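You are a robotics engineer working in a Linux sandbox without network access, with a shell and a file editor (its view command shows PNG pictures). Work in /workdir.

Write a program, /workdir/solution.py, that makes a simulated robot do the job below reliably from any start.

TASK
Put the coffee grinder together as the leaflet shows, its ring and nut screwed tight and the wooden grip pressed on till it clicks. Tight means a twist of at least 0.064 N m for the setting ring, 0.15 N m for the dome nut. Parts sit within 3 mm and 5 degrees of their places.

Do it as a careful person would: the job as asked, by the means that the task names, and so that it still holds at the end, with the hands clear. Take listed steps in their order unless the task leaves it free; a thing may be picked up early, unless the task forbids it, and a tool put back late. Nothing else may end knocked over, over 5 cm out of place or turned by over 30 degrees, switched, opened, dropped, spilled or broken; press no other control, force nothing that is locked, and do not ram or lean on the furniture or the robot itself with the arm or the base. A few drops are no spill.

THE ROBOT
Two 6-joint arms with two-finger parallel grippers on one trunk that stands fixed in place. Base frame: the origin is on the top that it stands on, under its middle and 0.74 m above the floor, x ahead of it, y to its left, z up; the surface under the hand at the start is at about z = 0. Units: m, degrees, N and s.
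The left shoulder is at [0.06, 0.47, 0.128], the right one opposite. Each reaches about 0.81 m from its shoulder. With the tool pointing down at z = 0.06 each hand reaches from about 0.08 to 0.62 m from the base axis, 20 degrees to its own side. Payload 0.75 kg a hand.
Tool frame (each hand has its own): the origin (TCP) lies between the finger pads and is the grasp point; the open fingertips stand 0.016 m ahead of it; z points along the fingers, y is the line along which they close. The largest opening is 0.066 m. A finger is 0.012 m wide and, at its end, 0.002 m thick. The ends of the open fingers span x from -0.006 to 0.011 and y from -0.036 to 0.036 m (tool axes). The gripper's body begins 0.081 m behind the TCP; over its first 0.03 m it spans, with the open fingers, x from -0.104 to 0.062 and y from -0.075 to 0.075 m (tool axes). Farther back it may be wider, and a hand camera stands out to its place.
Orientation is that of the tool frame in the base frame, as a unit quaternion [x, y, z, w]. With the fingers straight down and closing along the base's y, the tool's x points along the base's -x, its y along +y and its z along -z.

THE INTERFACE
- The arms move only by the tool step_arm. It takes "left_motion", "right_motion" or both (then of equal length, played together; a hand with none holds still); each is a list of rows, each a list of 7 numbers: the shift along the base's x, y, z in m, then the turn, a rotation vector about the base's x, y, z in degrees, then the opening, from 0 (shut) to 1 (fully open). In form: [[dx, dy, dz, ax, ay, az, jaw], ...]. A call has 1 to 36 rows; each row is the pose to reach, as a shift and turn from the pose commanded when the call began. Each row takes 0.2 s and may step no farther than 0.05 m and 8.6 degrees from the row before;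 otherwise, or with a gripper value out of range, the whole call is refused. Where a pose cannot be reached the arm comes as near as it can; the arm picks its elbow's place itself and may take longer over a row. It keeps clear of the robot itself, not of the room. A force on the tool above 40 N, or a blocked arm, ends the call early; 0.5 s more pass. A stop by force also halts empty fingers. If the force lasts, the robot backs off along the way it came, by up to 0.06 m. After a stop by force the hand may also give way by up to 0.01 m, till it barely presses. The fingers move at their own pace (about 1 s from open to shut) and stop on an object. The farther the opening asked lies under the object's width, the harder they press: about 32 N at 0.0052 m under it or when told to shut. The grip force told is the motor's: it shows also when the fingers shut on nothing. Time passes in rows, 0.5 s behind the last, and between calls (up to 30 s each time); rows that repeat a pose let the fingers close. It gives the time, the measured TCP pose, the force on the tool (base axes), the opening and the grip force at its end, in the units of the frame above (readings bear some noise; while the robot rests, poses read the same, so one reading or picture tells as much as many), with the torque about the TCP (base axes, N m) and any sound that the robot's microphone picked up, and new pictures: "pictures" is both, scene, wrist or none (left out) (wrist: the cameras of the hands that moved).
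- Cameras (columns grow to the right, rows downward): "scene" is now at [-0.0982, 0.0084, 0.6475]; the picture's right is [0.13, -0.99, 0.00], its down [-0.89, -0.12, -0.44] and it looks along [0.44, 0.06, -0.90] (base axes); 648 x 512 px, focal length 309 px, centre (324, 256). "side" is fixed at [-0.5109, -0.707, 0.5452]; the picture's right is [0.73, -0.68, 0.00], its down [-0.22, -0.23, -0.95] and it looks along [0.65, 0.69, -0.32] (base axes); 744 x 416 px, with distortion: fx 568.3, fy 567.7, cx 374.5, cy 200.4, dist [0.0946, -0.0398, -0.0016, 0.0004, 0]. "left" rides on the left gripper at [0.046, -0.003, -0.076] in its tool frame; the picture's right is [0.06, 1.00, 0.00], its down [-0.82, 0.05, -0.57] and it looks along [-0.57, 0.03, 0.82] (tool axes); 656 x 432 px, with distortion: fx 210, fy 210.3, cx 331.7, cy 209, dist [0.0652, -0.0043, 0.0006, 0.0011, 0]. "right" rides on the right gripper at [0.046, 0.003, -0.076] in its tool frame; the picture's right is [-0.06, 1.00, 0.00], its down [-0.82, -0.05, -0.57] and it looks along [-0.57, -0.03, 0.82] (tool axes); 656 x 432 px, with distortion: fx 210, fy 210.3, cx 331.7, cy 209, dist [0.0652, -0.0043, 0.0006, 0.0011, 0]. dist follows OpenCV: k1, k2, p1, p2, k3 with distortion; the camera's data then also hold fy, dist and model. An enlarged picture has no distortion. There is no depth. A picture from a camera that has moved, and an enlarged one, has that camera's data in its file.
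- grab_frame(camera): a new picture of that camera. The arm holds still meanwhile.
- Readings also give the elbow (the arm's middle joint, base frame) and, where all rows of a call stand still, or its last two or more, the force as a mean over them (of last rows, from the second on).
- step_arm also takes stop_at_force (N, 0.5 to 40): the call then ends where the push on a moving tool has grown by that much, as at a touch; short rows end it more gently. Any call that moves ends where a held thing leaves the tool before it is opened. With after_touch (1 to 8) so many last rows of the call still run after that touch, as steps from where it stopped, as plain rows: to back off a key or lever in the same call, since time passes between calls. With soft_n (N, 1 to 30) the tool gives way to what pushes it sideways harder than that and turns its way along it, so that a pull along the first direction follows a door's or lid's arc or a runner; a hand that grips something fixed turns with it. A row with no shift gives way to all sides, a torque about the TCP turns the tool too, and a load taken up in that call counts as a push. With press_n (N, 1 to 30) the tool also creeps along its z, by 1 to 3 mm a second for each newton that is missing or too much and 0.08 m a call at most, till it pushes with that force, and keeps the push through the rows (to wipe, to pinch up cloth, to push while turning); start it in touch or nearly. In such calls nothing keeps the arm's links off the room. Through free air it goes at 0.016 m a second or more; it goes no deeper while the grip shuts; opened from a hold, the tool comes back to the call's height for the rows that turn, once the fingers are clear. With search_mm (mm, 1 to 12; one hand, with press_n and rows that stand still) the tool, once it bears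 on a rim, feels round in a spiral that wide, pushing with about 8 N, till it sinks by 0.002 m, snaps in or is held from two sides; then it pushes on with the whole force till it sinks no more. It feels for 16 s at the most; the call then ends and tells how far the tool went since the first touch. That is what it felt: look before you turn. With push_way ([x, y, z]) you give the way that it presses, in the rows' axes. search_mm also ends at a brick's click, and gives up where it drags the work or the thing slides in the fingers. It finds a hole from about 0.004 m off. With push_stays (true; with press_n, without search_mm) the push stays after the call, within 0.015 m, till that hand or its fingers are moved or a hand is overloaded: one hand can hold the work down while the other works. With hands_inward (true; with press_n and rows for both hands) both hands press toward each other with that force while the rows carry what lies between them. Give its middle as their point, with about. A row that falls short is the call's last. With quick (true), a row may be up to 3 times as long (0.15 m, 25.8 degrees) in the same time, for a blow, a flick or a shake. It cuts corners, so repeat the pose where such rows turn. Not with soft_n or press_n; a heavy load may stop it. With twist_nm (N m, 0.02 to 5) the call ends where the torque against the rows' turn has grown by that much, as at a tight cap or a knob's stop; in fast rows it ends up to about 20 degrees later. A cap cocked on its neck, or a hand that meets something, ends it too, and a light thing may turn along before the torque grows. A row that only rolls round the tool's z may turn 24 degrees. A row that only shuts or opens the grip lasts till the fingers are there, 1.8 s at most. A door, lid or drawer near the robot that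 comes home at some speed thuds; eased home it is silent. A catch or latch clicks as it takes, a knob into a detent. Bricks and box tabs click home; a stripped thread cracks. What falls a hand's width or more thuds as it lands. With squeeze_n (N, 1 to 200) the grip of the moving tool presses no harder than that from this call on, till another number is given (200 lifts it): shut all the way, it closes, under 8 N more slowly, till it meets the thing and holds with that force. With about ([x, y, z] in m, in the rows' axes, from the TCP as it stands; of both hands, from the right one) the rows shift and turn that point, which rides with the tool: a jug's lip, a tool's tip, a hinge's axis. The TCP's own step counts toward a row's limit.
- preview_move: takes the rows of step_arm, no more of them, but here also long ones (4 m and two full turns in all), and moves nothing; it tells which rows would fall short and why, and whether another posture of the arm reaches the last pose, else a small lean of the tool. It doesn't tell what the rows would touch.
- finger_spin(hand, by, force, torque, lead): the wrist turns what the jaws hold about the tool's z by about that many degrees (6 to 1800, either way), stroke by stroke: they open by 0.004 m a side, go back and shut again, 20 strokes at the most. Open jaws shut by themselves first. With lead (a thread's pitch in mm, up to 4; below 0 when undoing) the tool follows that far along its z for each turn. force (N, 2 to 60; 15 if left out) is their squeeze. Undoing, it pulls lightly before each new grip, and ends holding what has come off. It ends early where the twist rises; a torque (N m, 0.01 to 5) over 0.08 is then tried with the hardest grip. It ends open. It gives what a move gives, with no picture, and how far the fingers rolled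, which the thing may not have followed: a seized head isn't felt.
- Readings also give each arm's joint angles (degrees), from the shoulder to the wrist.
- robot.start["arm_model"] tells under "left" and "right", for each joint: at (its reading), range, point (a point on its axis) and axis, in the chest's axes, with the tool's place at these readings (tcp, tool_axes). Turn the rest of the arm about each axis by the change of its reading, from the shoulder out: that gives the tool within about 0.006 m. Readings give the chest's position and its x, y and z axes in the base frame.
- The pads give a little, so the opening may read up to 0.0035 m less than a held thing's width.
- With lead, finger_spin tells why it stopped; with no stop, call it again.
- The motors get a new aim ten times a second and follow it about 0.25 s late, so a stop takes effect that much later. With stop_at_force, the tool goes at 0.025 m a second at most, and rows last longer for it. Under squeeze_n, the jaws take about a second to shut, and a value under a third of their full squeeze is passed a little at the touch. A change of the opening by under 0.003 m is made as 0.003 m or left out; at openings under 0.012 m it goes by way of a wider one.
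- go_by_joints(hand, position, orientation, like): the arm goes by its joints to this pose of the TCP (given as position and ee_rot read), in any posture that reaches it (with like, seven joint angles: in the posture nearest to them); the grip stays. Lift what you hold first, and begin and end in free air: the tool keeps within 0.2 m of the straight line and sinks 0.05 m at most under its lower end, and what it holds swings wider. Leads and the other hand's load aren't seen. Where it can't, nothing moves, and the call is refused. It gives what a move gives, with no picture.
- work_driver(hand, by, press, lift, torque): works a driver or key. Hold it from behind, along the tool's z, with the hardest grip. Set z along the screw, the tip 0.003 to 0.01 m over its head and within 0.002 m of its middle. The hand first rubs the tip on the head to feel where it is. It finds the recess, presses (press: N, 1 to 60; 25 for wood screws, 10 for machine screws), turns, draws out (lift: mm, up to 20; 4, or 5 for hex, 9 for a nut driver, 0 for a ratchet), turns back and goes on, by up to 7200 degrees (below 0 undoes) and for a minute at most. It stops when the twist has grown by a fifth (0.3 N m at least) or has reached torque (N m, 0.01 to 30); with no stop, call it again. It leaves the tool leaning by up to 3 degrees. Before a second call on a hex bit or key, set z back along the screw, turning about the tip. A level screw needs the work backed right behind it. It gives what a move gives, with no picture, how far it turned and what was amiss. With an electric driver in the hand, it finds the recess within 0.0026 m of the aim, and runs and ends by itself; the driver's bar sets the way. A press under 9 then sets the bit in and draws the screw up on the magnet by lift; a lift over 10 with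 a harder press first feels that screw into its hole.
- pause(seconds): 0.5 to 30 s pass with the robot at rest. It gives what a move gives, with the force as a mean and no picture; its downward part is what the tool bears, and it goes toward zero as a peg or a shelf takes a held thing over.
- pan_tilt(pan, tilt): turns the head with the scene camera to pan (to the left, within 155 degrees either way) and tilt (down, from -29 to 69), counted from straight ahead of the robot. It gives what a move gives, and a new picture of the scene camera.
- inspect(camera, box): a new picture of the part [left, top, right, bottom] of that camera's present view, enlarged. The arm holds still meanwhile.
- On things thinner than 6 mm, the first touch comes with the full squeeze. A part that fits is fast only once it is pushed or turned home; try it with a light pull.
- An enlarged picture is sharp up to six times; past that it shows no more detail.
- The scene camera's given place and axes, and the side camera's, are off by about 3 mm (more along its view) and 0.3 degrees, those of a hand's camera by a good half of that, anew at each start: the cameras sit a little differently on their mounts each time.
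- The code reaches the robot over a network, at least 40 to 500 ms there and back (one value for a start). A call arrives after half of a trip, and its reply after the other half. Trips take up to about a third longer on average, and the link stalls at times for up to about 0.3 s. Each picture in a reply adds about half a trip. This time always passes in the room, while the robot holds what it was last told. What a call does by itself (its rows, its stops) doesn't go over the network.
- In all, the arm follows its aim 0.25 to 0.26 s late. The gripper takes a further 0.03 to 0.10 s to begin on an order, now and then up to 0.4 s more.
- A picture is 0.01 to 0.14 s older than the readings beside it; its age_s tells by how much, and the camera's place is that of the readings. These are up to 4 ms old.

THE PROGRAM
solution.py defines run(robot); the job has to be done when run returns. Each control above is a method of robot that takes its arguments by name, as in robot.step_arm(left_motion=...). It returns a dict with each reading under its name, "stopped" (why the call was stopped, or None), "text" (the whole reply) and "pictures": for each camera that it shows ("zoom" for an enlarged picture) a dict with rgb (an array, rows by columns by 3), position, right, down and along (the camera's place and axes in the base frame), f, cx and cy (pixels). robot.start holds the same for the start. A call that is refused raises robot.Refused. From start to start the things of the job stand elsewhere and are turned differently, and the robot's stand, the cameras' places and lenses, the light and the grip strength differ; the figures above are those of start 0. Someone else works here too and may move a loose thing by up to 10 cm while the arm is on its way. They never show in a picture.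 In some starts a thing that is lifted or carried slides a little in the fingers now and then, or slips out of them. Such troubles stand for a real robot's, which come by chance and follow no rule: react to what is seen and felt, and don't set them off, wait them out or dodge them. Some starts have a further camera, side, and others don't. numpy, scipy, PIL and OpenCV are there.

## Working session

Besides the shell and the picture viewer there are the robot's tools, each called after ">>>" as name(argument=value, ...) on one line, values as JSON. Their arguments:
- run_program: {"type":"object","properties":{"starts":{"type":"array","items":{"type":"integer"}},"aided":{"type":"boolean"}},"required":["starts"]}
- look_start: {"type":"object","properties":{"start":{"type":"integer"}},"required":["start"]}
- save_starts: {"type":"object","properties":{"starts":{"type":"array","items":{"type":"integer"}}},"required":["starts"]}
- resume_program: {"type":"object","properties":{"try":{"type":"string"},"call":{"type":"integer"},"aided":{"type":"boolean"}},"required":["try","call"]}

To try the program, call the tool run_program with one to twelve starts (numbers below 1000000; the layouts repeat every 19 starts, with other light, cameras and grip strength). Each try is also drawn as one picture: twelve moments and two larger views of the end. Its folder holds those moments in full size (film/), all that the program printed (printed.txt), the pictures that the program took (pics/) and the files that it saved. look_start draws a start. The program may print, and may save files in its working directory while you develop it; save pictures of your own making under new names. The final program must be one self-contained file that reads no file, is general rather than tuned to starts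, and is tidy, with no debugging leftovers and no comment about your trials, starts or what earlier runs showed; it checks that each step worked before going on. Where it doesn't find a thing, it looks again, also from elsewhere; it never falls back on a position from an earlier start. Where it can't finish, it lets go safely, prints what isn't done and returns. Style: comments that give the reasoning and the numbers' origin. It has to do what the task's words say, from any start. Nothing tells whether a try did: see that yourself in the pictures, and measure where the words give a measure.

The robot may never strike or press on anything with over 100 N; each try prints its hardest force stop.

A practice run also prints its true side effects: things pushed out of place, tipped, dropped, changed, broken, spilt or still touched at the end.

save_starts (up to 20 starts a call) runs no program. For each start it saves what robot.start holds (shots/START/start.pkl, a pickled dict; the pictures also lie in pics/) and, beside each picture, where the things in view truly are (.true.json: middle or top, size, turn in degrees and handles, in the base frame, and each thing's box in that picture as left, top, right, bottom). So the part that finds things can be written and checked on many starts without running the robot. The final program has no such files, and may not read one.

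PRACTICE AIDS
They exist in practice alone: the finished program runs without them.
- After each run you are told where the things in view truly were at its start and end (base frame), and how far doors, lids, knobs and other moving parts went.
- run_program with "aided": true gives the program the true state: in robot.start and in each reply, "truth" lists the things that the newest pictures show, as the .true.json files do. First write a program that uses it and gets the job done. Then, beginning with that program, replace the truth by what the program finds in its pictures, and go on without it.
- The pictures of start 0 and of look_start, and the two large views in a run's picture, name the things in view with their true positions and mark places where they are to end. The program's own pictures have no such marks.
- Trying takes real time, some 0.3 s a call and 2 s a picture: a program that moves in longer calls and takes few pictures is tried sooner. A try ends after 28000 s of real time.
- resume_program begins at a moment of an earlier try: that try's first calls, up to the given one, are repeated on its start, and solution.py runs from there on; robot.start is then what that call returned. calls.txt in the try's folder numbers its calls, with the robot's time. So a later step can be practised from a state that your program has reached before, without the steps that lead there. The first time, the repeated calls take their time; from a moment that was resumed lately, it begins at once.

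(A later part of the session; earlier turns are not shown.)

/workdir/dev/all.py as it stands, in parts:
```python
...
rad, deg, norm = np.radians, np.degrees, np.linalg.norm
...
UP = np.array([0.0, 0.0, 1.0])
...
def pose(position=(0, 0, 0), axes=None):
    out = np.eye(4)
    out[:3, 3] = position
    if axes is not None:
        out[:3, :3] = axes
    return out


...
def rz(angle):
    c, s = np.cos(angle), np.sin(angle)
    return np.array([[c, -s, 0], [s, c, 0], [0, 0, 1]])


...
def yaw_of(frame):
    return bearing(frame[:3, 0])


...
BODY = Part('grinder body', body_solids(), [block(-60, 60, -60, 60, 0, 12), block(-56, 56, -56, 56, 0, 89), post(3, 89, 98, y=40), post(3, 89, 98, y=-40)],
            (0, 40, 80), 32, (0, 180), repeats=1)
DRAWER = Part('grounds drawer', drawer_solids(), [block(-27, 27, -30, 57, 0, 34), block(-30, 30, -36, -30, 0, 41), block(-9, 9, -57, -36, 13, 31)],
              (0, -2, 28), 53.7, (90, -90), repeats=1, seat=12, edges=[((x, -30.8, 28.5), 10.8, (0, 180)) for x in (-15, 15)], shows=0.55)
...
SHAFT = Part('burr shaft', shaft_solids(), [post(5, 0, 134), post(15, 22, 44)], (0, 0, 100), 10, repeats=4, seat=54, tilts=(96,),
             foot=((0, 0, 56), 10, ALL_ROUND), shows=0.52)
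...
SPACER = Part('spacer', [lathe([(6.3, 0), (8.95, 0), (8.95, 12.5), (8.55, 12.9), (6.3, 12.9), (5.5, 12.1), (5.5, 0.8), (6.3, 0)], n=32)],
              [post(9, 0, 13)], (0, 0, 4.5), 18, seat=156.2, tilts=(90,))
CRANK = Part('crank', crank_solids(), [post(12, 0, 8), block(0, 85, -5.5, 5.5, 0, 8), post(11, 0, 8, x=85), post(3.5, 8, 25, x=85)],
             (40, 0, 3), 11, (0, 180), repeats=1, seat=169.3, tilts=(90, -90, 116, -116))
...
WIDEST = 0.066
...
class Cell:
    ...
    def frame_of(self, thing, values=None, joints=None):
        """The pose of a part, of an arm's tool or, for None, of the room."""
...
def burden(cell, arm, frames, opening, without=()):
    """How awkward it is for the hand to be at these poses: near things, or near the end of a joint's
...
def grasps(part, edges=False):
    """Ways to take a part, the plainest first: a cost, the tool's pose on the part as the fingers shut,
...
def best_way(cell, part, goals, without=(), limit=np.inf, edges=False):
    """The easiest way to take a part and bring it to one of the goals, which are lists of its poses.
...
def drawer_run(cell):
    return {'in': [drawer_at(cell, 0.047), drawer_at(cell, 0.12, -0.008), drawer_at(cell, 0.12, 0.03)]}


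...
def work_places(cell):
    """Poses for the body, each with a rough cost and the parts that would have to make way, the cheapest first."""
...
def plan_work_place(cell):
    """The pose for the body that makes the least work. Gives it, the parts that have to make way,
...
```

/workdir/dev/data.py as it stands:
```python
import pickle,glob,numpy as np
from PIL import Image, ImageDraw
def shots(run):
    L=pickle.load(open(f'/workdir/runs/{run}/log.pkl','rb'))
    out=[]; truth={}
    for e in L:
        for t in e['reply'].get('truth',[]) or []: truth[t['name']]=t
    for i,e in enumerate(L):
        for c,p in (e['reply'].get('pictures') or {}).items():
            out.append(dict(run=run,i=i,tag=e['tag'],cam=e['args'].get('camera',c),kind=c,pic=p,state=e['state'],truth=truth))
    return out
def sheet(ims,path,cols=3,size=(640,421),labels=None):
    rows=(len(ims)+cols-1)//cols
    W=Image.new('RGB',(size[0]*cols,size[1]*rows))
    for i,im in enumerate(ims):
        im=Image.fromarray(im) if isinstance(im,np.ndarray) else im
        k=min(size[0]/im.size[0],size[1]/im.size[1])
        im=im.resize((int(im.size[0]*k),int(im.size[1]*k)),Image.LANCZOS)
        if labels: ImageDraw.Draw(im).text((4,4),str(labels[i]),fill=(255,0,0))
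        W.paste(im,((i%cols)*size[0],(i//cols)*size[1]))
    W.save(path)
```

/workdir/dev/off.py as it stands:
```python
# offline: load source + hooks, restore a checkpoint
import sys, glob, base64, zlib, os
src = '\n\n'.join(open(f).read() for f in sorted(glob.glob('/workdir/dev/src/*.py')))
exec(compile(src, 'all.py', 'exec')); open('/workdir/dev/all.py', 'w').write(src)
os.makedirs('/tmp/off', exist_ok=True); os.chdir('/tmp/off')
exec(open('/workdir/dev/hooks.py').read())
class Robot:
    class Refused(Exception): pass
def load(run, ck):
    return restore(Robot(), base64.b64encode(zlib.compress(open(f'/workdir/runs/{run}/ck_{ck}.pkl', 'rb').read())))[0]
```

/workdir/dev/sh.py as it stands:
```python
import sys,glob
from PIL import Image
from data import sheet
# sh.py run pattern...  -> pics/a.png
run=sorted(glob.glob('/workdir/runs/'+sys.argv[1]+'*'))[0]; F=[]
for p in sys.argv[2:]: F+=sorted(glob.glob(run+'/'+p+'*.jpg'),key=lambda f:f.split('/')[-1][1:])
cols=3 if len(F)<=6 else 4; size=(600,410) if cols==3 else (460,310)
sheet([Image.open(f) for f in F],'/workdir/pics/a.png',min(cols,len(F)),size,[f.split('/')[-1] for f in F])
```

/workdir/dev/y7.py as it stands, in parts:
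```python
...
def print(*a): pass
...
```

```bash
cd /workdir/dev; grep "believed" ../runs/035_start137/log.txt | grep -v "grinder body" | tail -14 | cut -c1-140; grep -n "fit left crank\|fit left spacer\|move l" ../runs/035_start137/log.txt | sed -n 1,60p | awk 'NR>18' | cut -c1-120 | head -42
```

```text
[14|15] parts board: believed [ 301.5 -182.4    0. ] yaw -115.7 lean 0.0 | true(6) [ 304. -182.    0.] yaw -115.0 tilt 0 top 0.029
[16|15] copper hopper: believed [416.4 360.5   0. ] yaw 33.7 lean 0.0 | true(16) [415. 359.   0.] yaw -146.0 tilt 0 top 0.06
[18|15] grounds drawer: believed [238.2 355.6  -0. ] yaw 107.2 lean 0.0 | true(18) [238. 354.   0.] yaw 108.0 tilt 0 top 0.04
[20|15] burr shaft: believed [ 363.2 -239.6    8. ] yaw -115.5 lean 0.2 | true(20) [ 366. -239.    8.] yaw -115.0 tilt 0 top 0.142
[22|15] star washer: believed [ 332.7 -163.8   18. ] yaw -115.2 lean 0.1 | true(22) [ 335. -164.   18.] yaw -115.0 tilt 0 top 0.022
[24|15] crank: believed [253.3  14.9   0. ] yaw -169.4 lean 0.0 | true(24) [255.1  14.    0. ] yaw -169.0 tilt 0 top 0.025
[26|15] ring burr: believed [235.  468.5   0. ] yaw 167.3 lean 0.0 | true(26) [234. 466.   0.] yaw 167.0 tilt 0 top 0.024
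[28|15] wooden grip: believed [475.6 -50.6  -0. ] yaw 0.1 lean 0.0 | true(28) [476. -50.   0.] yaw 4.0 tilt 0 top 0.036
[31|15] dome nut: believed [473.1  55.7   0.1] yaw 1.9 lean 0.0 | true(31) [474.  56.   0.] yaw -1.0 tilt 0 top 0.019
[33|15] setting ring: believed [190.7 173.7   0. ] yaw 0.1 lean 0.0 | true(33) [191. 172.   0.] yaw 123.0 tilt 0 top 0.013
[35|15] spacer: believed [219.1  72.1   0. ] yaw -0.1 lean 0.0 | true(35) [221.  71.   0.] yaw 37.0 tilt 0 top 0.013
[37|15] spring: believed [412.4  34.7   0.1] yaw 1.9 lean 0.0 | true(37) [414.  34.   0.] yaw 124.0 tilt 0 top 0.024
[70|128] crank: believed [253.5  15.3  -0.2] yaw -169.4 lean 0.0 | true(70) [255.1  14.    0. ] yaw -169.0 tilt 0 top 0.025
[88|182] spacer: believed [219.7  72.3  -0.1] yaw 1.9 lean 0.1 | true(88) [221.  71.   0.] yaw 38.0 tilt 0 top 0.013
143:[78|140]   move l n=1 at [142.7  98.7   4.3] miss [0.8 0.  2.7] [-0.2 -0.2  0.2] F [-1.2, 1.4, -1.6] w 11.2
145:[80|143]   move l n=4 at [143.1  97.   50.5] miss [ 0.5 -1.4  0.7] [-0.2  0.  -0.1] F [1.0, -3.6, -0.5] w 21.2
146:[81|143]   fit left crank 0.76 chi 0 sd 1.1 d [-0.5 -0.   0. ] [-0. -0. -0.] f0081_3_l_crank.jpg
152:[82|176]   move l n=8 at [218.2  72.6  46.4] miss [-0.3  0.5  0.9] [ 0.1  0.1 -0.1] F [-2.4, 5.3, -1.4] w 34.2
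153:[83|176]   fit left spacer 0.88 chi 0 sd 1.7 d [0.8 0.1 0.2] [ 0.1  0.6 -1.7] f0083_4_l_spacer.jpg
154:[84|178]   move l n=2 at [218.5  73.   24.2] miss [-0.8  0.8  0.7] [ 0.1  0.1 -0.1] F [-1.3, 2.6, -1.4] w 34.2
155:[85|178]   fit left spacer 0.91 chi 0 sd 0.3 d [ 0.1 -0.1  0.1] [ 0.   0.  -0.2] f0085_5_l_spacer.jpg
156:[86|180]   move l n=2 at [220.1  72.1   7. ] miss [ 0.8  0.  -0.4] [-0.2 -0.2  0.1] F [-0.5, 1.5, -1.0] w 34.2
157:[87|181]   move l n=1 at [220.   72.6   5.7] miss [0.7 0.4 0.2] [ 0.  -0.  -0.1] F [-1.5, 1.8, -0.1] w 34.2
161:[89|184]   move l n=4 at [219.3  72.3  37.1] miss [-0.5  0.4 -0.4] [-0.1 -0.1  0.1] F [0.9, -2.3, 0.1] w 15.8
162:[90|184]   fit left spacer 0.84 chi 0 sd 1.2 d [ 0.2 -0.1  0.3] [ 0.4  0.1 -0. ] f0090_6_l_spacer.jpg
164:[91|190]   move l n=18 at [142.4  19.6  37.4] miss [ 2.  -0.4  1.4] [-0.3 -0.2 -0. ] F [1.1, -1.7, -0.1] w 15.8
165:[92|190]   fit left spacer 0.90 chi 0 sd 1.0 d [ 0.  -0.   0.3] [-0.   0.1 -0.3] f0092_7_l_spacer.jpg
166:[93|192]   move l n=2 at [140.3  19.5  14.1] miss [-0.1 -0.4 -0.1] [-0.   0.1 -0.1] F [-0.3, 0.9, -1.2] w 15.8
168:[94|193]   move l n=1 at [140.6  19.7   9.4] miss [ 0.3 -0.2  0.3] [ 0.  -0.1  0. ] F [0.1, 0.4, -1.2] w 15.8
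169:[95|194]   move l n=1 at [140.9  19.9   5.4] miss [ 0.5 -0.1  1.3] [-0.1 -0.2  0.2] F [1.4, -2.4, 1.1] w 15.8
170:[96|196]   move l n=1 at [141.1  18.3   5.3] miss [ 0.7 -1.6  2.1] [-0.4 -0.1  0.2] F [-0.8, 0.9, 0.0] w 15.8
172:[98|199]   move l n=3 at [140.9  17.1  37.3] miss [-0.2 -1.1 -0.6] [-0.   0.1 -0.2] F [2.0, -5.7, 0.2] w 25.8
173:[99|199]   fit left spacer 0.91 chi 0 sd 0.7 d [ 0.2 -0.1  0.1] [-0.   0.1 -0.2] f0099_8_l_spacer.jpg
179:[101|220]   move l n=22 at [325.8 134.3 128.6] miss [ 0.5 -0.9  3.4] [-0.3 -0.4  0.1] F [2.2, -1.1, 0.2] w 47.8
181:[103|222]   move l n=3 at [324.9 135.6 102.7] miss [-0.4  0.2 -0.5] [0.2 0.  0.2] F [1.4, -1.6, -0.3] w 47.8
183:[105|224]   move l n=2 at [324.2 135.9  81.8] miss [-1.1  0.6 -0.3] [0.  0.  0.2] F [0.8, -0.7, 0.4] w 47.8
184:[106|225]   move l n=1 at [325.  135.4  79.8] miss [-0.3  0.2 -0.3] [0.1 0.1 0.2] F [0.5, -0.1, 0.0] w 47.8
186:[108|229]   move l n=5 at [311.7 109.5  79.4] miss [ 3.1  8.  -0.4] [ 1.  -0.   0.3] F [-0.8, 9.2, 0.4] w 33.6
188:[110|232]   move l n=6 at [300.9  78.7  79. ] miss [-0.8  5.9 -0.5] [1.1 0.6 1. ] F [-5.7, 10.2, 0.1] w 33.6
190:[112|234]   move l n=2 at [303.3  72.6  79.2] miss [ 0.4  6.5 -0. ] [1.  0.5 0.8] F [-4.8, 9.8, -0.1] w 33.6
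191:[113|235]   move l n=1 at [303.1  72.5  79.1] miss [-0.2 -0.1 -0.1] [ 0.  -0.   0.1] F [2.4, -2.3, 0.5] w 33.6
192:[115|238]   move l n=4 at [303.8  71.5 132.6] miss [ 0.7 -1.1 -0.4] [ 0.   0.2 -0.1] F [2.1, -3.1, 0.7] w 43.6
200:[117|250]   move l n=4 at [331.3 148.4 125. ] miss [-0.4  0.8  0.1] [ 0.1 -0.  -0.1] F [3.0, -2.6, 0.2] w 47.6
202:[119|252]   move l n=2 at [331.1 147.6 103.3] miss [-0.1 -0.   0.4] [-0.1  0.1 -0. ] F [-0.5, 0.1, -1.4] w 47.6
204:[121|254]   move l n=2 at [331.  148.2  80.7] miss [-0.2  0.5 -1.3] [0.  0.1 0.2] F [3.9, -4.2, 0.9] w 47.6
206:[123|257]   move l n=1 at [330.3 147.2  80.8] miss [1. 0. 0.] [-0.2 -0.2  0.2] F [4.7, -4.7, 0.4] w 33.2
208:[125|258]   move l n=1 at [330.3 147.4  80.9] miss [2.8 1.3 0.3] [-0.1 -0.5  0.2] F [5.1, -2.3, 1.2] w 33.2
209:[126|260]   move l n=1 at [330.3 147.3  80.9] miss [ 0.  0. -0.] [-0.1 -0.1 -0. ] F [5.0, -6.5, 5.1] w 33.2
210:[128|264]   move l n=4 at [327.9 149.2 132.9] miss [-2.4  1.9 -0.1] [-0.   0.1 -0.1] F [-2.0, 2.7, -2.7] w 43.2
218:[130|276]   move l n=3 at [330.9 147.9 124.9] miss [-0.5  0.  -0.1] [-0.   0.2 -0.2] F [-2.1, 3.7, -2.9] w 48.2
220:[132|278]   move l n=2 at [333.4 146.4 103.5] miss [ 2.1 -1.3  0.5] [-0.2 -0.1  0.4] F [-0.1, 1.4, -0.7] w 48.2
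222:[134|280]   move l n=2 at [330.7 147.5  81.6] miss [-0.6 -0.2 -0.4] [-0.   0.1 -0. ] F [0.5, -0.7, 0.3] w 48.2
223:[135|282]   move l n=1 at [331.2 149.4  78.4] miss [-0.   1.6 -1.6] [ 0.2  0.1 -0. ] F [-2.1, 1.4, -1.7] w 48.2
224:[136|283]   move l n=1 at [331.8 148.1  81.5] miss [0.5 0.3 1.5] [ 0.2  0.  -0. ] F [0.6, -0.6, 0.7] w 48.2
225:[137|284]   move l n=1 at [331.8 147.6  79.8] miss [ 0.5 -0.1 -0.2] [-0.1 -0.2 -0. ] F [-0.4, 0.0, -0.8] w 48.2
227:[139|287]   move l n=1 at [331.4 147.1  79.8] miss [1.2 0.2 0. ] [-0.2 -0.1  0. ] F [1.1, 0.2, -1.2] w 33.2
```

```bash
cd /workdir/dev; cat > t137.py <<'E'
exec(open('/workdir/dev/off.py').read())
cell = load('035_start137','02')
V = cell.belief.values
V[SPACER] = pose((0.1405,0.0195,0))
V[CRANK] = pose((0.1,0.1,0), rz(rad(90)))
for p in [(0.3165,0.1107,-21.9),(0.315,0.110,-21.9)]:
    V[BODY] = pose((p[0],p[1],0), rz(rad(p[2])))
    start = cell.frame_of(BODY)
    wp = work_places(cell)
    for c,e,b in wp[:4]: print(round(c,2), np.round(e[:3,3]*1000,1), round(deg(yaw_of(e))), [str(x) for x in b])
    print([ (i, c, b) for i,(c,e,b) in enumerate(wp) if np.allclose(e,start)])
    print(sorted(norm((start[:3,3]-a.shoulder)[:2]) for a in cell.arms))
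    run = drawer_run(cell)['in']
    print([(round(lean,2), str(arm), round(burden(cell, arm, [each @ grasp for each in run], WIDEST, (DRAWER,)),2)) for (lean, _, grasp), arm in itertools.product(grasps(DRAWER), cell.arms) if lean < 2 and burden(cell, arm, [each @ grasp for each in run], WIDEST, (DRAWER,))<np.inf])
    print(best_way(cell, DRAWER, drawer_run(cell)) is not None, best_way(cell, SHAFT, {yaw: [start @ pose(UP * up, rz(yaw)) for up in (0.054, 0.12)] for yaw in SHAFT.yaws}) is not None)
    r = plan_work_place(cell)
    print(np.round(r[0][:3,3]*1000), deg(yaw_of(r[0])), r[1], r[2])
E
python3 t137.py
```

```text
1.83 [316.5 110.7   0. ] -22 []
1.99 [275.  50.   0.] -22 []
2.13 [275.  70.   0.] -22 []
2.16 [275.  50.   0.] -42 []
[(0, np.float64(1.8275514412795772), set())]
[np.float64(0.4414620481989363), np.float64(0.6348265432383873)]
[(np.float64(0.5), 'left hand', np.float64(1.56)), (np.float64(0.5), 'right hand', np.float64(0.84)), (np.float64(0.5), 'left hand', np.float64(1.11)), (np.float64(1.0), 'right hand', np.float64(0.22))]
True False
[275.  50.   0.] 178.10000000000005 set() left hand
1.79 [315. 110.   0.] -22 []
1.98 [275.  50.   0.] -22 []
2.12 [275.  70.   0.] -22 []
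2.16 [275.  50.   0.] -42 []
[(0, np.float64(1.7860363963195347), set()), (34, np.float64(3.4860363963195318), set())]
[np.float64(0.44116323509558225), np.float64(0.633581091889586)]
[(np.float64(0.5), 'left hand', np.float64(1.57)), (np.float64(0.5), 'right hand', np.float64(0.84)), (np.float64(0.5), 'left hand', np.float64(1.13)), (np.float64(1.0), 'right hand', np.float64(0.22))]
True True
[315. 110.   0.] -21.9 set() None
```

```bash
cd /workdir/dev; awk '/===== ring burr in/{f=1} f' ../runs/035_start165/log.txt | cut -c1-170 | head -75
```

```text
[142|244] ===== ring burr in
[142|244] -- put_on ring burr
[142|244] -- close_on left hand ring burr
[142|244]    grasp lean -15 facing 47
[144|254]   move l n=28 at [114.8 616.6  60. ] miss [1.1 3.2 1.4] [ 0.3 -0.4  0.1] F [1.3, 3.1, 0.1] w 61.8
[145|254]   fit left ring burr 0.71 chi 2 sd 1.8 d [0.9 1.9 0.3] [-0.  -0.1  0.3] f0145_2_l_burr.jpg
[146|256]   move l n=2 at [113.9 612.4  37.8] miss [-0. -2.  1.] [-0.2 -0.   0.1] F [0.6, -2.9, -0.7] w 61.8
[147|256]   fit left ring burr 0.71 chi 0 sd 0.3 d [-0.  -0.  -0.2] [-0. -0.  0.] f0147_3_l_burr.jpg
[148|259]   move l n=2 at [113.6 613.6  20.2] miss [-0.2 -0.9 -0.6] [-0.2  0.1 -0.3] F [-0.2, -1.3, -1.6] w 61.8
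[149|260]   move l n=1 at [114.5 615.5  19.3] miss [0.7 0.9 0.6] [ 0.4 -0.2 -0.1] F [0.2, -0.1, -0.2] w 61.8
[150|262] ring burr: believed [113.8 614.6   0.3] yaw 46.2 lean 0.1 | true(150) [118. 615.   0.] yaw -133.0 tilt 0 top 0.024
[150|262] -- lift_clear left hand
[150|262]    width 45.5
[151|264]   move l n=4 at [114.4 616.8  50.6] miss [-0.2  1.2 -0.6] [ 0.2 -0.2 -0.2] F [0.2, -0.9, -3.4] w 45.5
[152|264]   fit left ring burr 0.78 chi 0 sd 1.4 d [ 0.1 -0.1 -0.1] [-0.1 -0.  -0. ] f0152_4_l_burr.jpg
[154|273]   move l n=27 at [222.  129.2 128.9] miss [-1.7 -0.  -4. ] [0.5 0.3 0.3] F [1.9, -1.6, -1.2] w 45.5
[155|273]   fit left ring burr 0.82 chi 0 sd 1.1 d [-0.  -0.1 -0.1] [ 0.2 -0.1  0.1] f0155_5_l_burr.jpg
[156|273]   fit left grinder body 0.89 chi 3 sd 0.4 d [-0.1 -0.5  0.1] [-0.1  0.   0.1] f0156_6_l_body.jpg
[157|276]   move l n=1 at [218.5 149.  125.3] miss [-2.   0.6  0.7] [-0.  -0.2  0.1] F [0.5, -1.1, -2.3] w 45.5
[158|278]   move l n=2 at [220.6 149.4 111.6] miss [ 0.1  1.  -0. ] [ 0.1  0.1 -0. ] F [-1.2, 0.7, -2.4] w 45.5
[159|280]   move l n=1 at [220.9 148.6 112.9] miss [0.4 0.2 1.3] [-0.   0.1  0.1] F [-2.2, 3.8, -3.1] w 45.5
[159|280] -- lower left hand
[160|282]   move l n=1 at [221.3 147.4 108.3] miss [ 0.8 -1.   0.4] [-0.  -0.1  0.1] F [1.7, -3.1, -1.1] w 45.5
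[161|283]   move l n=1 at [220.3 149.8 105.1] miss [-0.2  1.4  2.1] [0.3 0.  0.1] F [-2.5, 3.7, 0.6] w 45.5
[162|285]   move l n=2 at [220.1 150.9 103. ] miss [-0.3  2.5  5. ] [0.4 0.1 0.3] F [-2.0, 3.1, 10.9] w 45.5
[162|285]    lowered to 9.4
[163|289]   move l n=13 at [220.4 148.4 104.2] miss [-1.7 -0.3  4.2] [ 0.1 -0.  -0.1] F [-3.7, 4.3, -0.2] w 45.5
[163|289] -- lower left hand
[164|291]   move l n=1 at [220.6 149.2 103. ] miss [0.1 0.8 3.7] [0.1 0.  0. ] F [-2.5, 5.9, 3.0] w 45.5
[165|293]   move l n=2 at [220.5 149.6 101.4] miss [0.  1.2 7.1] [0.1 0.1 0.1] F [-2.3, 3.5, 10.4] w 45.5
[165|293]    lowered to 7.7
[166|297]   move l n=13 at [220.6 148.6 101.5] miss [-2.5 -0.2  3.1] [ 0.1  0.3 -0.2] F [-3.1, 1.8, 2.2] w 45.5
[166|297] -- lower left hand
[167|298]   move l n=1 at [220.6 148.4  99.9] miss [0.  0.  3.5] [ 0.1 -0.  -0.1] F [-1.1, 0.6, 8.1] w 45.5
[167|298]    lowered to 6.3
[168|298]   fit left ring burr 0.38 chi 5 sd 1.1 d [ 0.3 -2.3 -1.8] [ 0.7  0.5 -1.1] f0168_7_l_burr.jpg
[169|298]   fit left ring burr 0.47 chi 1 sd 2.9 d [ 0.3  0.1 -2.4] [-4.5  0.6 -1. ] f0169_8_l_burr.jpg
[170|302]   move l n=2 at [221.7 145.8 105. ] miss [ 0.9 -0.5 -0.7] [0.2 0.  0. ] F [-1.2, 2.0, -3.3] w 45.5
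[171|302]   fit left ring burr 0.52 chi 0 sd 1.1 d [ 0.1 -0.  -0.6] [-0.6  0.   0.5] f0171_9_l_burr.jpg
[172|302]   fit left grinder body 0.90 chi 1 sd 0.6 d [0.2 0.  0.3] [0.  0.  0.1] f0172_0_l_body.jpg
[173|305]   move l n=1 at [221.  145.5 105.3] miss [ 0.  -0.4  0.2] [ 0.3  0.2 -0.1] F [1.4, -0.4, -2.8] w 45.5
[173|305] -- lower left hand
[174|307]   move l n=1 at [221.  144.3 103. ] miss [ 0.  -1.5  2.7] [-0.2  0.  -0.1] F [-2.0, -0.8, 2.9] w 45.5
[175|308]   move l n=2 at [220.9 144.9  99.8] miss [-0.1 -1.   4.5] [-0.2 -0.1 -0. ] F [-0.6, 1.3, 4.7] w 45.5
[176|310]   move l n=2 at [220.9 145.2  97.3] miss [-0.1 -0.6  7. ] [-0.5 -0.2 -0. ] F [0.0, -2.4, 9.6] w 45.5
[176|310]    lowered to 6.8
[177|314]   move l n=13 at [221.  145.5  97.3] miss [-1.6 -0.6  3.1] [-0.2 -0.1 -0.2] F [-1.8, -0.7, 3.7] w 45.5
[177|314] -- lower left hand
[178|316]   move l n=1 at [221.  145.5  97.2] miss [ 0.  -0.4  5. ] [-0.3  0.  -0.1] F [-0.8, 1.5, 2.6] w 45.5
[179|318]   move l n=2 at [221.1 145.5  93.8] miss [ 0.  -0.3  6.6] [-0.6 -0.  -0.5] F [-1.5, 2.0, 6.0] w 45.5
[179|318]    lowered to 3.3
[180|322]   move l n=13 at [221.  146.1  93.3] miss [-2.6 -0.3  2.5] [ 0.1  0.4 -1.1] F [-2.5, -0.6, 2.4] w 45.3
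[180|322] -- lower left hand
[181|324]   move l n=1 at [221.3 145.6  92.4] miss [ 0.3 -0.3  4.1] [ 0.   0.3 -0.7] F [-2.5, 2.4, 7.2] w 45.3
[181|324]    lowered to 1.9
[182|324]   fit left ring burr 0.20 chi 4 sd 1.1 d [-0.   0.6  2.4] [ 0.5 -0.4  1.3] f0182_1_l_burr.jpg
[183|324]   fit left ring burr 0.36 chi 7 sd 2.8 d [ 0.7 -4.  -8.4] [9.2 0.8 0.7] f0183_2_l_burr.jpg
[183|324] ring burr: believed [220.9 149.4  76.7] yaw -81.8 lean 0.3 | true(183) [227. 152.  74.] yaw 101.0 tilt 24 top 0.122
[185|328]   move l n=2 at [221.1 144.8 114.5] miss [ 0.7 -0.1  1.9] [ 0.1 -0.1  0. ] F [-0.1, 0.0, -0.5] w 55.4
[186|328]   fit left ring burr 0.20 chi 0 sd 0.7 d [ 0.1 -0.   0.4] [ 0.   0.3 -1. ] f0186_3_l_burr.jpg
[187|328]   fit scene ring burr 0.23 chi 2 sd 0.8 d [ 0.4 -0.9  0.1] [-0.2  0.1  0.3] f0187_4_s_burr.jpg
[187|328] -- back_off
[189|337]   move l n=23 at [232.7 666.2 304.6] miss [-3.2 -3.   6.1] [ 0.7 -0.8  0.1] F [-1.0, -0.6, 1.1] w 55.4
[189|337] -- survey
[192|338]   fit scene grinder body 0.75 chi 0 sd 1.0 d [ 0.3 -0.4  0.3] [-0.  -0.1 -0.1] f0192_5_s_body.jpg
[193|338]   fit scene parts board 0.82 chi 0 sd 1.0 d [0.  0.1 0.3] [ 0.  0. -0.] f0193_6_s_board.jpg
[194|338]   fit scene copper hopper 0.80 chi 0 sd 0.9 d [-0.  0.  0.] [-0.   0.1  0.1] f0194_7_s_hopper.jpg
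[195|338]   fit scene burr shaft 0.85 chi 0 sd 0.9 d [-0.1  0.1 -0.1] [0.  0.1 0.2] f0195_8_s_shaft.jpg
[196|338]   fit scene star washer 0.69 chi 0 sd 0.9 d [-0. -0.  0.] [-0.  -0.  -0.1] f0196_9_s_washer.jpg
[197|338]   fit scene crank 0.88 chi 0 sd 1.0 d [-0. -0. -0.] [ 0. -0. -0.] f0197_0_s_crank.jpg
[198|338]   fit scene wooden grip 0.94 chi 0 sd 0.9 d [-0.1 -0.  -0.3] [-0.  -0.3 -0.5] f0198_1_s_grip.jpg
[199|338]   fit scene dome nut 0.88 chi 0 sd 0.9 d [ 0. -0. -0.] [-0. -0.  0.] f0199_2_s_nut.jpg
[200|338]   fit scene setting ring 0.86 chi 0 sd 0.9 d [-0.  -0.1 -0. ] [-0.  -0.4 -0.7] f0200_3_s_ring.jpg
[201|338]   fit scene spacer 0.91 chi 0 sd 1.0 d [-0.  0. -0.] [0. 0. 0.] f0201_4_s_spacer.jpg
[202|338]   fit scene spring 0.84 chi 0 sd 0.9 d [ 0.   0.1 -0.1] [-0.   0.4  0.7] f0202_5_s_spring.jpg
```

```bash
cd /workdir/dev; sed -n 1,148p src/30_parts.py | cut -c1-200
```

```text
# ---------------------------------------------------------------------------------------------
# The parts. Sizes (mm) are measured from pictures; each part's origin is the middle of its foot.
# ---------------------------------------------------------------------------------------------

def body_solids():
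    notch = np.arcsin(5 / 24)
    angles = np.r_[np.linspace(notch, np.pi / 4, 5), np.linspace(np.pi / 4, 3 * np.pi / 4, 13)[1:-1],
                   np.linspace(3 * np.pi / 4, np.pi - notch, 5)]
    half = np.r_[[(31, -5), (31, 5)], 24 * np.column_stack([np.cos(angles), np.sin(angles)])]
    pocket = np.r_[half, -half]
    edge = onto_square(pocket, 56)
    top = np.array([level(onto_square(pocket, 40), 75), level(edge, 75), level(edge, 88.8), level(pocket, 88.8),
                    level(pocket, 75), level(pocket * 0, 75)])
    rounded = np.array([(rz(k * np.pi / 2) @ ((57, 57, 0) + rz(angle) @ (3, 0, 0)))[:2] for k in range(4) for angle in rad([0, 30, 60, 90])])
    plate = np.array([level(rounded * half / 60, z) for half, z in
                      ((0, 0), (57, 0), (58.5, 0.4), (59.6, 1.5), (60, 3), (60, 9), (59.6, 10.5), (58.5, 11.6), (57, 12), (0, 12))])
    pin = [(0, 88.8), (3, 88.8), (3, 95), (1.7, 98), (0, 98)]
    return [plate, top, slab(-48, -28.1, -48, 48, 12, 47.8), slab(28.1, 48, -48, 48, 12, 47.8), slab(-29, 29, 40, 47.9, 11, 49),
            slab(-48, 48, -48, 48, 47.8, 74.5), slab(-25, 25, -48.3, -47, 53.5, 69), lathe([(12, 75), (12, 75.2), (6.2, 75.2), (6.2, 75)], n=24),
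            lathe(pin, (0, 40.1, 0), 12), lathe(pin, (0, -40.1, 0), 12)]


def drawer_solids():
    def wall(side, end):
        return np.array([(-26.85 + side, -29.6 + end), (26.85 - side, -29.6 + end), (26.85 - side, 56.6 - end), (-26.85 + side, 56.6 - end)])
    outer, inner = wall(0, 0), wall(3.3, 4.2)
    box = np.array([level(outer * 0, 0.4), level(outer, 0.4), level(outer, 33.8), level(inner, 33.8), level(inner, 3.2), level(inner * 0, 3.2)])
    knob = lathe([(0, 36.2), (3.8, 36.2), (3.8, 44.2), (8.6, 47.2), (8.6, 54.5), (5.6, 56.5), (0, 56.5)], (0, 0, 21.8), 20, rx(np.pi / 2))
    return [box, slab(-29.5, 29.5, -36.2, -29.6, 0, 40.4), knob]


def burr_solids():
    return [lathe([(16.9, 0), (22, 0), (23, 1), (23, 23), (22, 24), (16.9, 24), (16.9, 0)]),
            slab(22, 29.4, -3.7, 3.7, 0.2, 8.3), slab(-29.4, -22, -3.7, 3.7, 0.2, 8.3)]


def shaft_solids():
    return [lathe([(0, 0), (4.5, 0), (4.5, 21.8), (14.7, 21.8), (14.7, 26.6), (9.55, 43.8), (4.95, 43.8), (4.95, 114.2), (3.95, 115.2), (0, 115.2)], n=24),
            slab(-3.4, 3.4, -3.4, 3.4, 115.2, 123.7), lathe([(0, 123.7), (2.95, 123.7), (2.95, 133), (1.95, 134), (0, 134)], n=20)]


def hopper_solids():
    eyelet = [(3.6, 0), (8, 0), (8, 2.6), (3.6, 2.6), (3.6, 0)]
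    return [lathe([(24.1, 0), (28, 0), (28, 11), (37, 21.4), (46.9, 44), (46.9, 46), (45.1, 46), (35, 21.4), (24, 11), (24.1, 10), (24.1, 0)], n=48),
            lathe([(5.4, 32), (10.8, 32), (10.8, 52), (7.1, 52), (7.1, 60), (5.4, 60), (5.4, 32)], n=28),
            slab(9, 43.4, -4.8, 4.8, 38.6, 44.8), slab(-43.4, -9, -4.8, 4.8, 38.6, 44.8),
            lathe(eyelet, (0, 40, 0), 20), lathe(eyelet, (0, -40, 0), 20), slab(-5, 5, 26, 35, 0, 2.6), slab(-5, 5, -35, -26, 0, 2.6)]


def tube(inner, outer, height):
    return lathe([(inner, 0), (outer, 0), (outer, height), (inner, height), (inner, 0)], n=32)


def crank_solids():
    hub = circle(12, 0, 32)[:, :2]
    hole = onto_square(hub, 3.9)
    return [np.array([level(hole, 0), level(hub, 0), level(hub, 8), level(hole, 8), level(hole, 0)]), slab(10, 76, -5.5, 5.5, 0.3, 7.8),
            lathe([(0, 0), (10.8, 0), (10.8, 7.9), (0, 7.9)], (85, 0, 0), 32),
            lathe([(0, 7.9), (3.4, 7.9), (3.4, 23.3), (2.4, 24.8), (0, 24.8)], (85, 0, 0), 16)]


def board_solids():
    return [slab(-54.8, 54.8, -109.7, 109.7, 0, 8), lathe([(0, 8), (14.7, 8), (14.7, 28), (0, 28)], (25, 80, 0), 24),
            lathe([(0, 8), (4.3, 8), (4.3, 20), (0, 20)], (-30, 80, 0), 16), slab(10, 40, -7, 1, 8, 16), slab(10, 40, -84, -76, 8, 16)]


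ALL_ROUND = np.arange(0, 360, 15)
Hold = collections.namedtuple('Hold', 'point width facings')


def post(radius, z0, z1, x=0, y=0):
    """Obstacles are upright blocks with rounded corners: middle, half size and the corners' radius."""
    return np.array([x, y, (z0 + z1) / 2, radius, radius, (z1 - z0) / 2, radius]) * MM


def block(x0, x1, y0, y1, z0, z1):
    return np.array([(x0 + x1) / 2, (y0 + y1) / 2, (z0 + z1) / 2, (x1 - x0) / 2, (y1 - y0) / 2, (z1 - z0) / 2, 0]) * MM


class Part:
    """A thing's look and bulk, and how it is held: the point that comes between the fingertips, its
    width there, and the ways that the hand may face (degrees from the part's x; any, if none are given).
    Its seat is the height of its foot over the body's when it has been put on. After a fall it may rest at
    one of its tilts, which follow from its shape. Foot is how it is held upside down, and edges are
    holds off its middle, for when a hand has no room for the usual one. Shows is the least share
    of its outline that is found from near by; coils, knurls and bright metal hide much of it."""

    def __init__(self, name, solids, blocks, hold=(0, 0, 0), width=0, facings=ALL_ROUND, repeats=0, seat=0, tilts=(), foot=None, edges=(), shows=0.6):
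        self.name, self.shape, self.blocks, self.shows = name, Shape(*solids), np.array(blocks), shows
        self.holds = [Hold(np.array(each[0]) * MM, each[1] * MM, rad(each[2])) for each in ((hold, width, facings), foot or (hold, width, facings), *edges)]
        (self.hold, self.width, self.facings), self.foot, *self.edges = self.holds
        self.seat = seat * MM
        self.repeats = repeats  # how often it looks the same in one turn; 0 for a round part
        self.yaws = np.linspace(0, 2 * np.pi, repeats or 24, endpoint=False)
        corners = np.unique(np.round(self.shape.corners / (4 * MM)), axis=0, return_index=True)[1]
        self.hull = self.shape.corners[corners[::1 + len(corners) // 120]]
        self.height = self.shape.size[2]
        self.tilts = rad([0, *tilts])
        self.stances = [(rx if self.shape.size[0] > self.shape.size[1] + MM else ry)(tilt) for tilt in self.tilts]

    def width_at(self, grasp):
        return min(self.holds, key=lambda hold: norm(hold.point - apply(grasp, GRIP_POINT))).width

    def __repr__(self):
        return self.name


BODY = Part('grinder body', body_solids(), [block(-60, 60, -60, 60, 0, 12), block(-56, 56, -56, 56, 0, 89), post(3, 89, 98, y=40), post(3, 89, 98, y=-40)],
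            (0, 40, 80), 32, (0, 180), repeats=1)
DRAWER = Part('grounds drawer', drawer_solids(), [block(-27, 27, -30, 57, 0, 34), block(-30, 30, -36, -30, 0, 41), block(-9, 9, -57, -36, 13, 31)],
              (0, -2, 28), 53.7, (90, -90), repeats=1, seat=12, edges=[((x, -30.8, 28.5), 10.8, (0, 180)) for x in (-15, 15)], shows=0.55)
BURR = Part('ring burr', burr_solids(), [post(23, 0, 24), block(-29.5, 29.5, -4, 4, 0, 8.5)], (0, 0, 17.5), 46,
            np.r_[-60:61:15, 120:241:15], repeats=2, seat=75, tilts=(90, 180), foot=((0, 0, 14), 46, (60, -60, 120, -120)))
SHAFT = Part('burr shaft', shaft_solids(), [post(5, 0, 134), post(15, 22, 44)], (0, 0, 100), 10, repeats=4, seat=54, tilts=(96,),
             foot=((0, 0, 56), 10, ALL_ROUND), shows=0.52)
SPRING = Part('spring', [tube(6.4, 7.8, 23.5)], [post(8, 0, 24)], (0, 0, 12), 16, seat=98, tilts=(90,), shows=0.44)
HOPPER = Part('copper hopper', hopper_solids(), [post(47, 0, 46), post(11, 32, 52), post(7, 52, 60)], (0, 0, 40), 21.6, (0, 180),
              repeats=2, seat=88.8, tilts=(67, 161), foot=((0, 0, 4.5), 56, (45, -45, 135, -135)), shows=0.48)
RING = Part('setting ring', [lathe([(7.5, 0), (15.5, 0), (15.5, 10.2), (12.9, 10.2), (12.9, 13), (5.95, 13), (5.95, 10.5), (7.5, 10), (7.5, 0)], n=32)],
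            [post(15.5, 0, 10), post(13, 10, 13)], (0, 0, 3.5), 31, seat=143.5, tilts=(90, 180), foot=((0, 0, 5), 31, ALL_ROUND), shows=0.53)
WASHER = Part('star washer', [tube(5.96, 11.3, 4)] + [slab(11, 14.1, -1.66, 1.66, 0, 4) @ rz(k * np.pi / 4).T for k in range(8)],
              [post(14.2, 0, 4)], (0, 0, 0.5), 27, np.arange(8) * 45 + 22.5, repeats=8, seat=152.2, shows=0.48)
SPACER = Part('spacer', [lathe([(6.3, 0), (8.95, 0), (8.95, 12.5), (8.55, 12.9), (6.3, 12.9), (5.5, 12.1), (5.5, 0.8), (6.3, 0)], n=32)],
              [post(9, 0, 13)], (0, 0, 4.5), 18, seat=156.2, tilts=(90,))
CRANK = Part('crank', crank_solids(), [post(12, 0, 8), block(0, 85, -5.5, 5.5, 0, 8), post(11, 0, 8, x=85), post(3.5, 8, 25, x=85)],
             (40, 0, 3), 11, (0, 180), repeats=1, seat=169.3, tilts=(90, -90, 116, -116))
NUT = Part('dome nut', [lathe([(0, 9), (3.3, 9), (3.3, 0), (12.75, 0), (12.75, 11.5), (10.9, 11.5), (9.6, 15.9), (5, 18), (0, 19)], n=32)],
           [post(13, 0, 19)], (0, 0, 4), 25.5, seat=183.7, tilts=(90, 125, 155, 175), foot=((0, 0, 7), 25.5, ALL_ROUND), shows=0.57)
GRIP = Part('wooden grip', [lathe([(0, 17), (4, 17), (4, 0), (8.95, 0), (8.2, 10.8), (12.8, 15.8), (14.9, 18.9), (15.15, 27.1), (14.4, 28.8), (8, 35), (0, 36)], n=32)],
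            [post(9, 0, 12), post(15.5, 12, 36)], (0, 0, 20), 30.2, seat=177.3, tilts=(73, 88, 135, 177), foot=((0, 0, 25), 30.2, ALL_ROUND))
BOARD = Part('parts board', board_solids(), [block(-55, 55, -110, 110, 0, 8), post(15, 8, 29, 25, 80), post(4.5, 8, 24, -30, 80), post(8, 8, 18, -30, 20),
                                             post(4.5, 8, 28, -30, 20), block(10, 40, -7, 1, 8, 16), block(10, 40, -84, -76, 8, 16)], repeats=1)
PARTS = [BODY, DRAWER, BURR, SHAFT, SPRING, HOPPER, RING, WASHER, SPACER, CRANK, NUT, GRIP]


def finger_section(z, opening):
    """A finger's cross section (mm, tool frame). It is a wedge, and its inner face falls back behind the tip."""
    back = 16 - z
    inner, outer = opening / MM / 2 + 0.1 * back, opening / MM / 2 + min(0.62 + 0.48 * back, 34)
    x0, x1 = -1.5 - 0.36 * back, 8.6 + 0.19 * back + 0.5 * max(back - 60, 0)
    return np.array([(x0, inner, z), (x1, inner, z), (x1, outer, z), (x0, outer, z)])


@functools.cache
def fingers(opening, length=90):
    sections = [finger_section(16 - back, opening) for back in sorted({length, min(length, 60), 0}, reverse=True)]
    solid = np.array(sections + [np.tile(sections[-1].mean(axis=0), (4, 1))])
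    return Shape(solid, (solid * [1, -1, 1])[:, ::-1])
```

```bash
cd /workdir/dev; python3 sh.py 035_start165 f0155 f0156 f0168 f0171 f0172 f0182 f0186 f0187; grep -h -A0 "lowered to" ../runs/03[0-5]_start*/log.txt | wc -l; for f in ../runs/02[5-9]_start*/log.txt ../runs/03[0-5]_start*/log.txt; do awk -v n=$f '/===== ring burr in/{f=1;s=""} /===== shaft in/{if(f)print n, s; f=0} f&&/lowered to/{s=s" "$NF} f&&/grasp lean/{s=s" ["$4","$6"]"}' $f; done | awk 'NF>3' | cut -c9-150
```

```text
1415
028_start57/log.txt  [-15,-33] [-30,-63] 13.0 10.0 -3.5
028_start6/log.txt  [-15,-129] 14.4 12.2 12.0 14.3 13.1 13.1 14.5 14.3 14.1 14.3 14.0 14.0 14.4 14.1 13.7 0.6 [-15,19] 13.6 0.4
028_start60/log.txt  [-30,-4] [30,-199] 0.1
028_start62/log.txt  [-0,9] 13.0 -0.8
028_start67/log.txt  [-0,30] 8.2 7.8 -1.3
031_start105/log.txt  [-0,30] 8.5 -0.6
031_start87/log.txt  [0,-36] 13.2 -0.4
031_start88/log.txt  [-0,-79] 13.8 -0.3
031_start93/log.txt  [30,-120] 13.7 -0.1
031_start95/log.txt  [-30,-63] 14.3 11.0 10.0 10.8 8.1 -1.3
031_start96/log.txt  [-0,11] 11.5 -0.4
031_start99/log.txt  [-0,-27] 12.5 0.0
033_start100/log.txt  [-15,23] 6.4 5.3 -0.8
033_start108/log.txt  [-15,31] [15,-139] 9.3 6.8 -1.2
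033_start109/log.txt  [0,-58] [-0,-91] 14.1 0.3
033_start112/log.txt  [-0,-30] 13.9 -0.1
033_start116/log.txt  [-0,7] 14.0 0.1
035_start133/log.txt  [-30,-63] 14.0 12.6 -1.0
035_start134/log.txt  [-0,10] [0,-50] 0.3
035_start143/log.txt  [-0,30] [-0,33] -0.4
035_start146/log.txt  [-15,31] [-15,57] 0.2
035_start148/log.txt  [-0,-42] 14.4 13.3 -0.2
```

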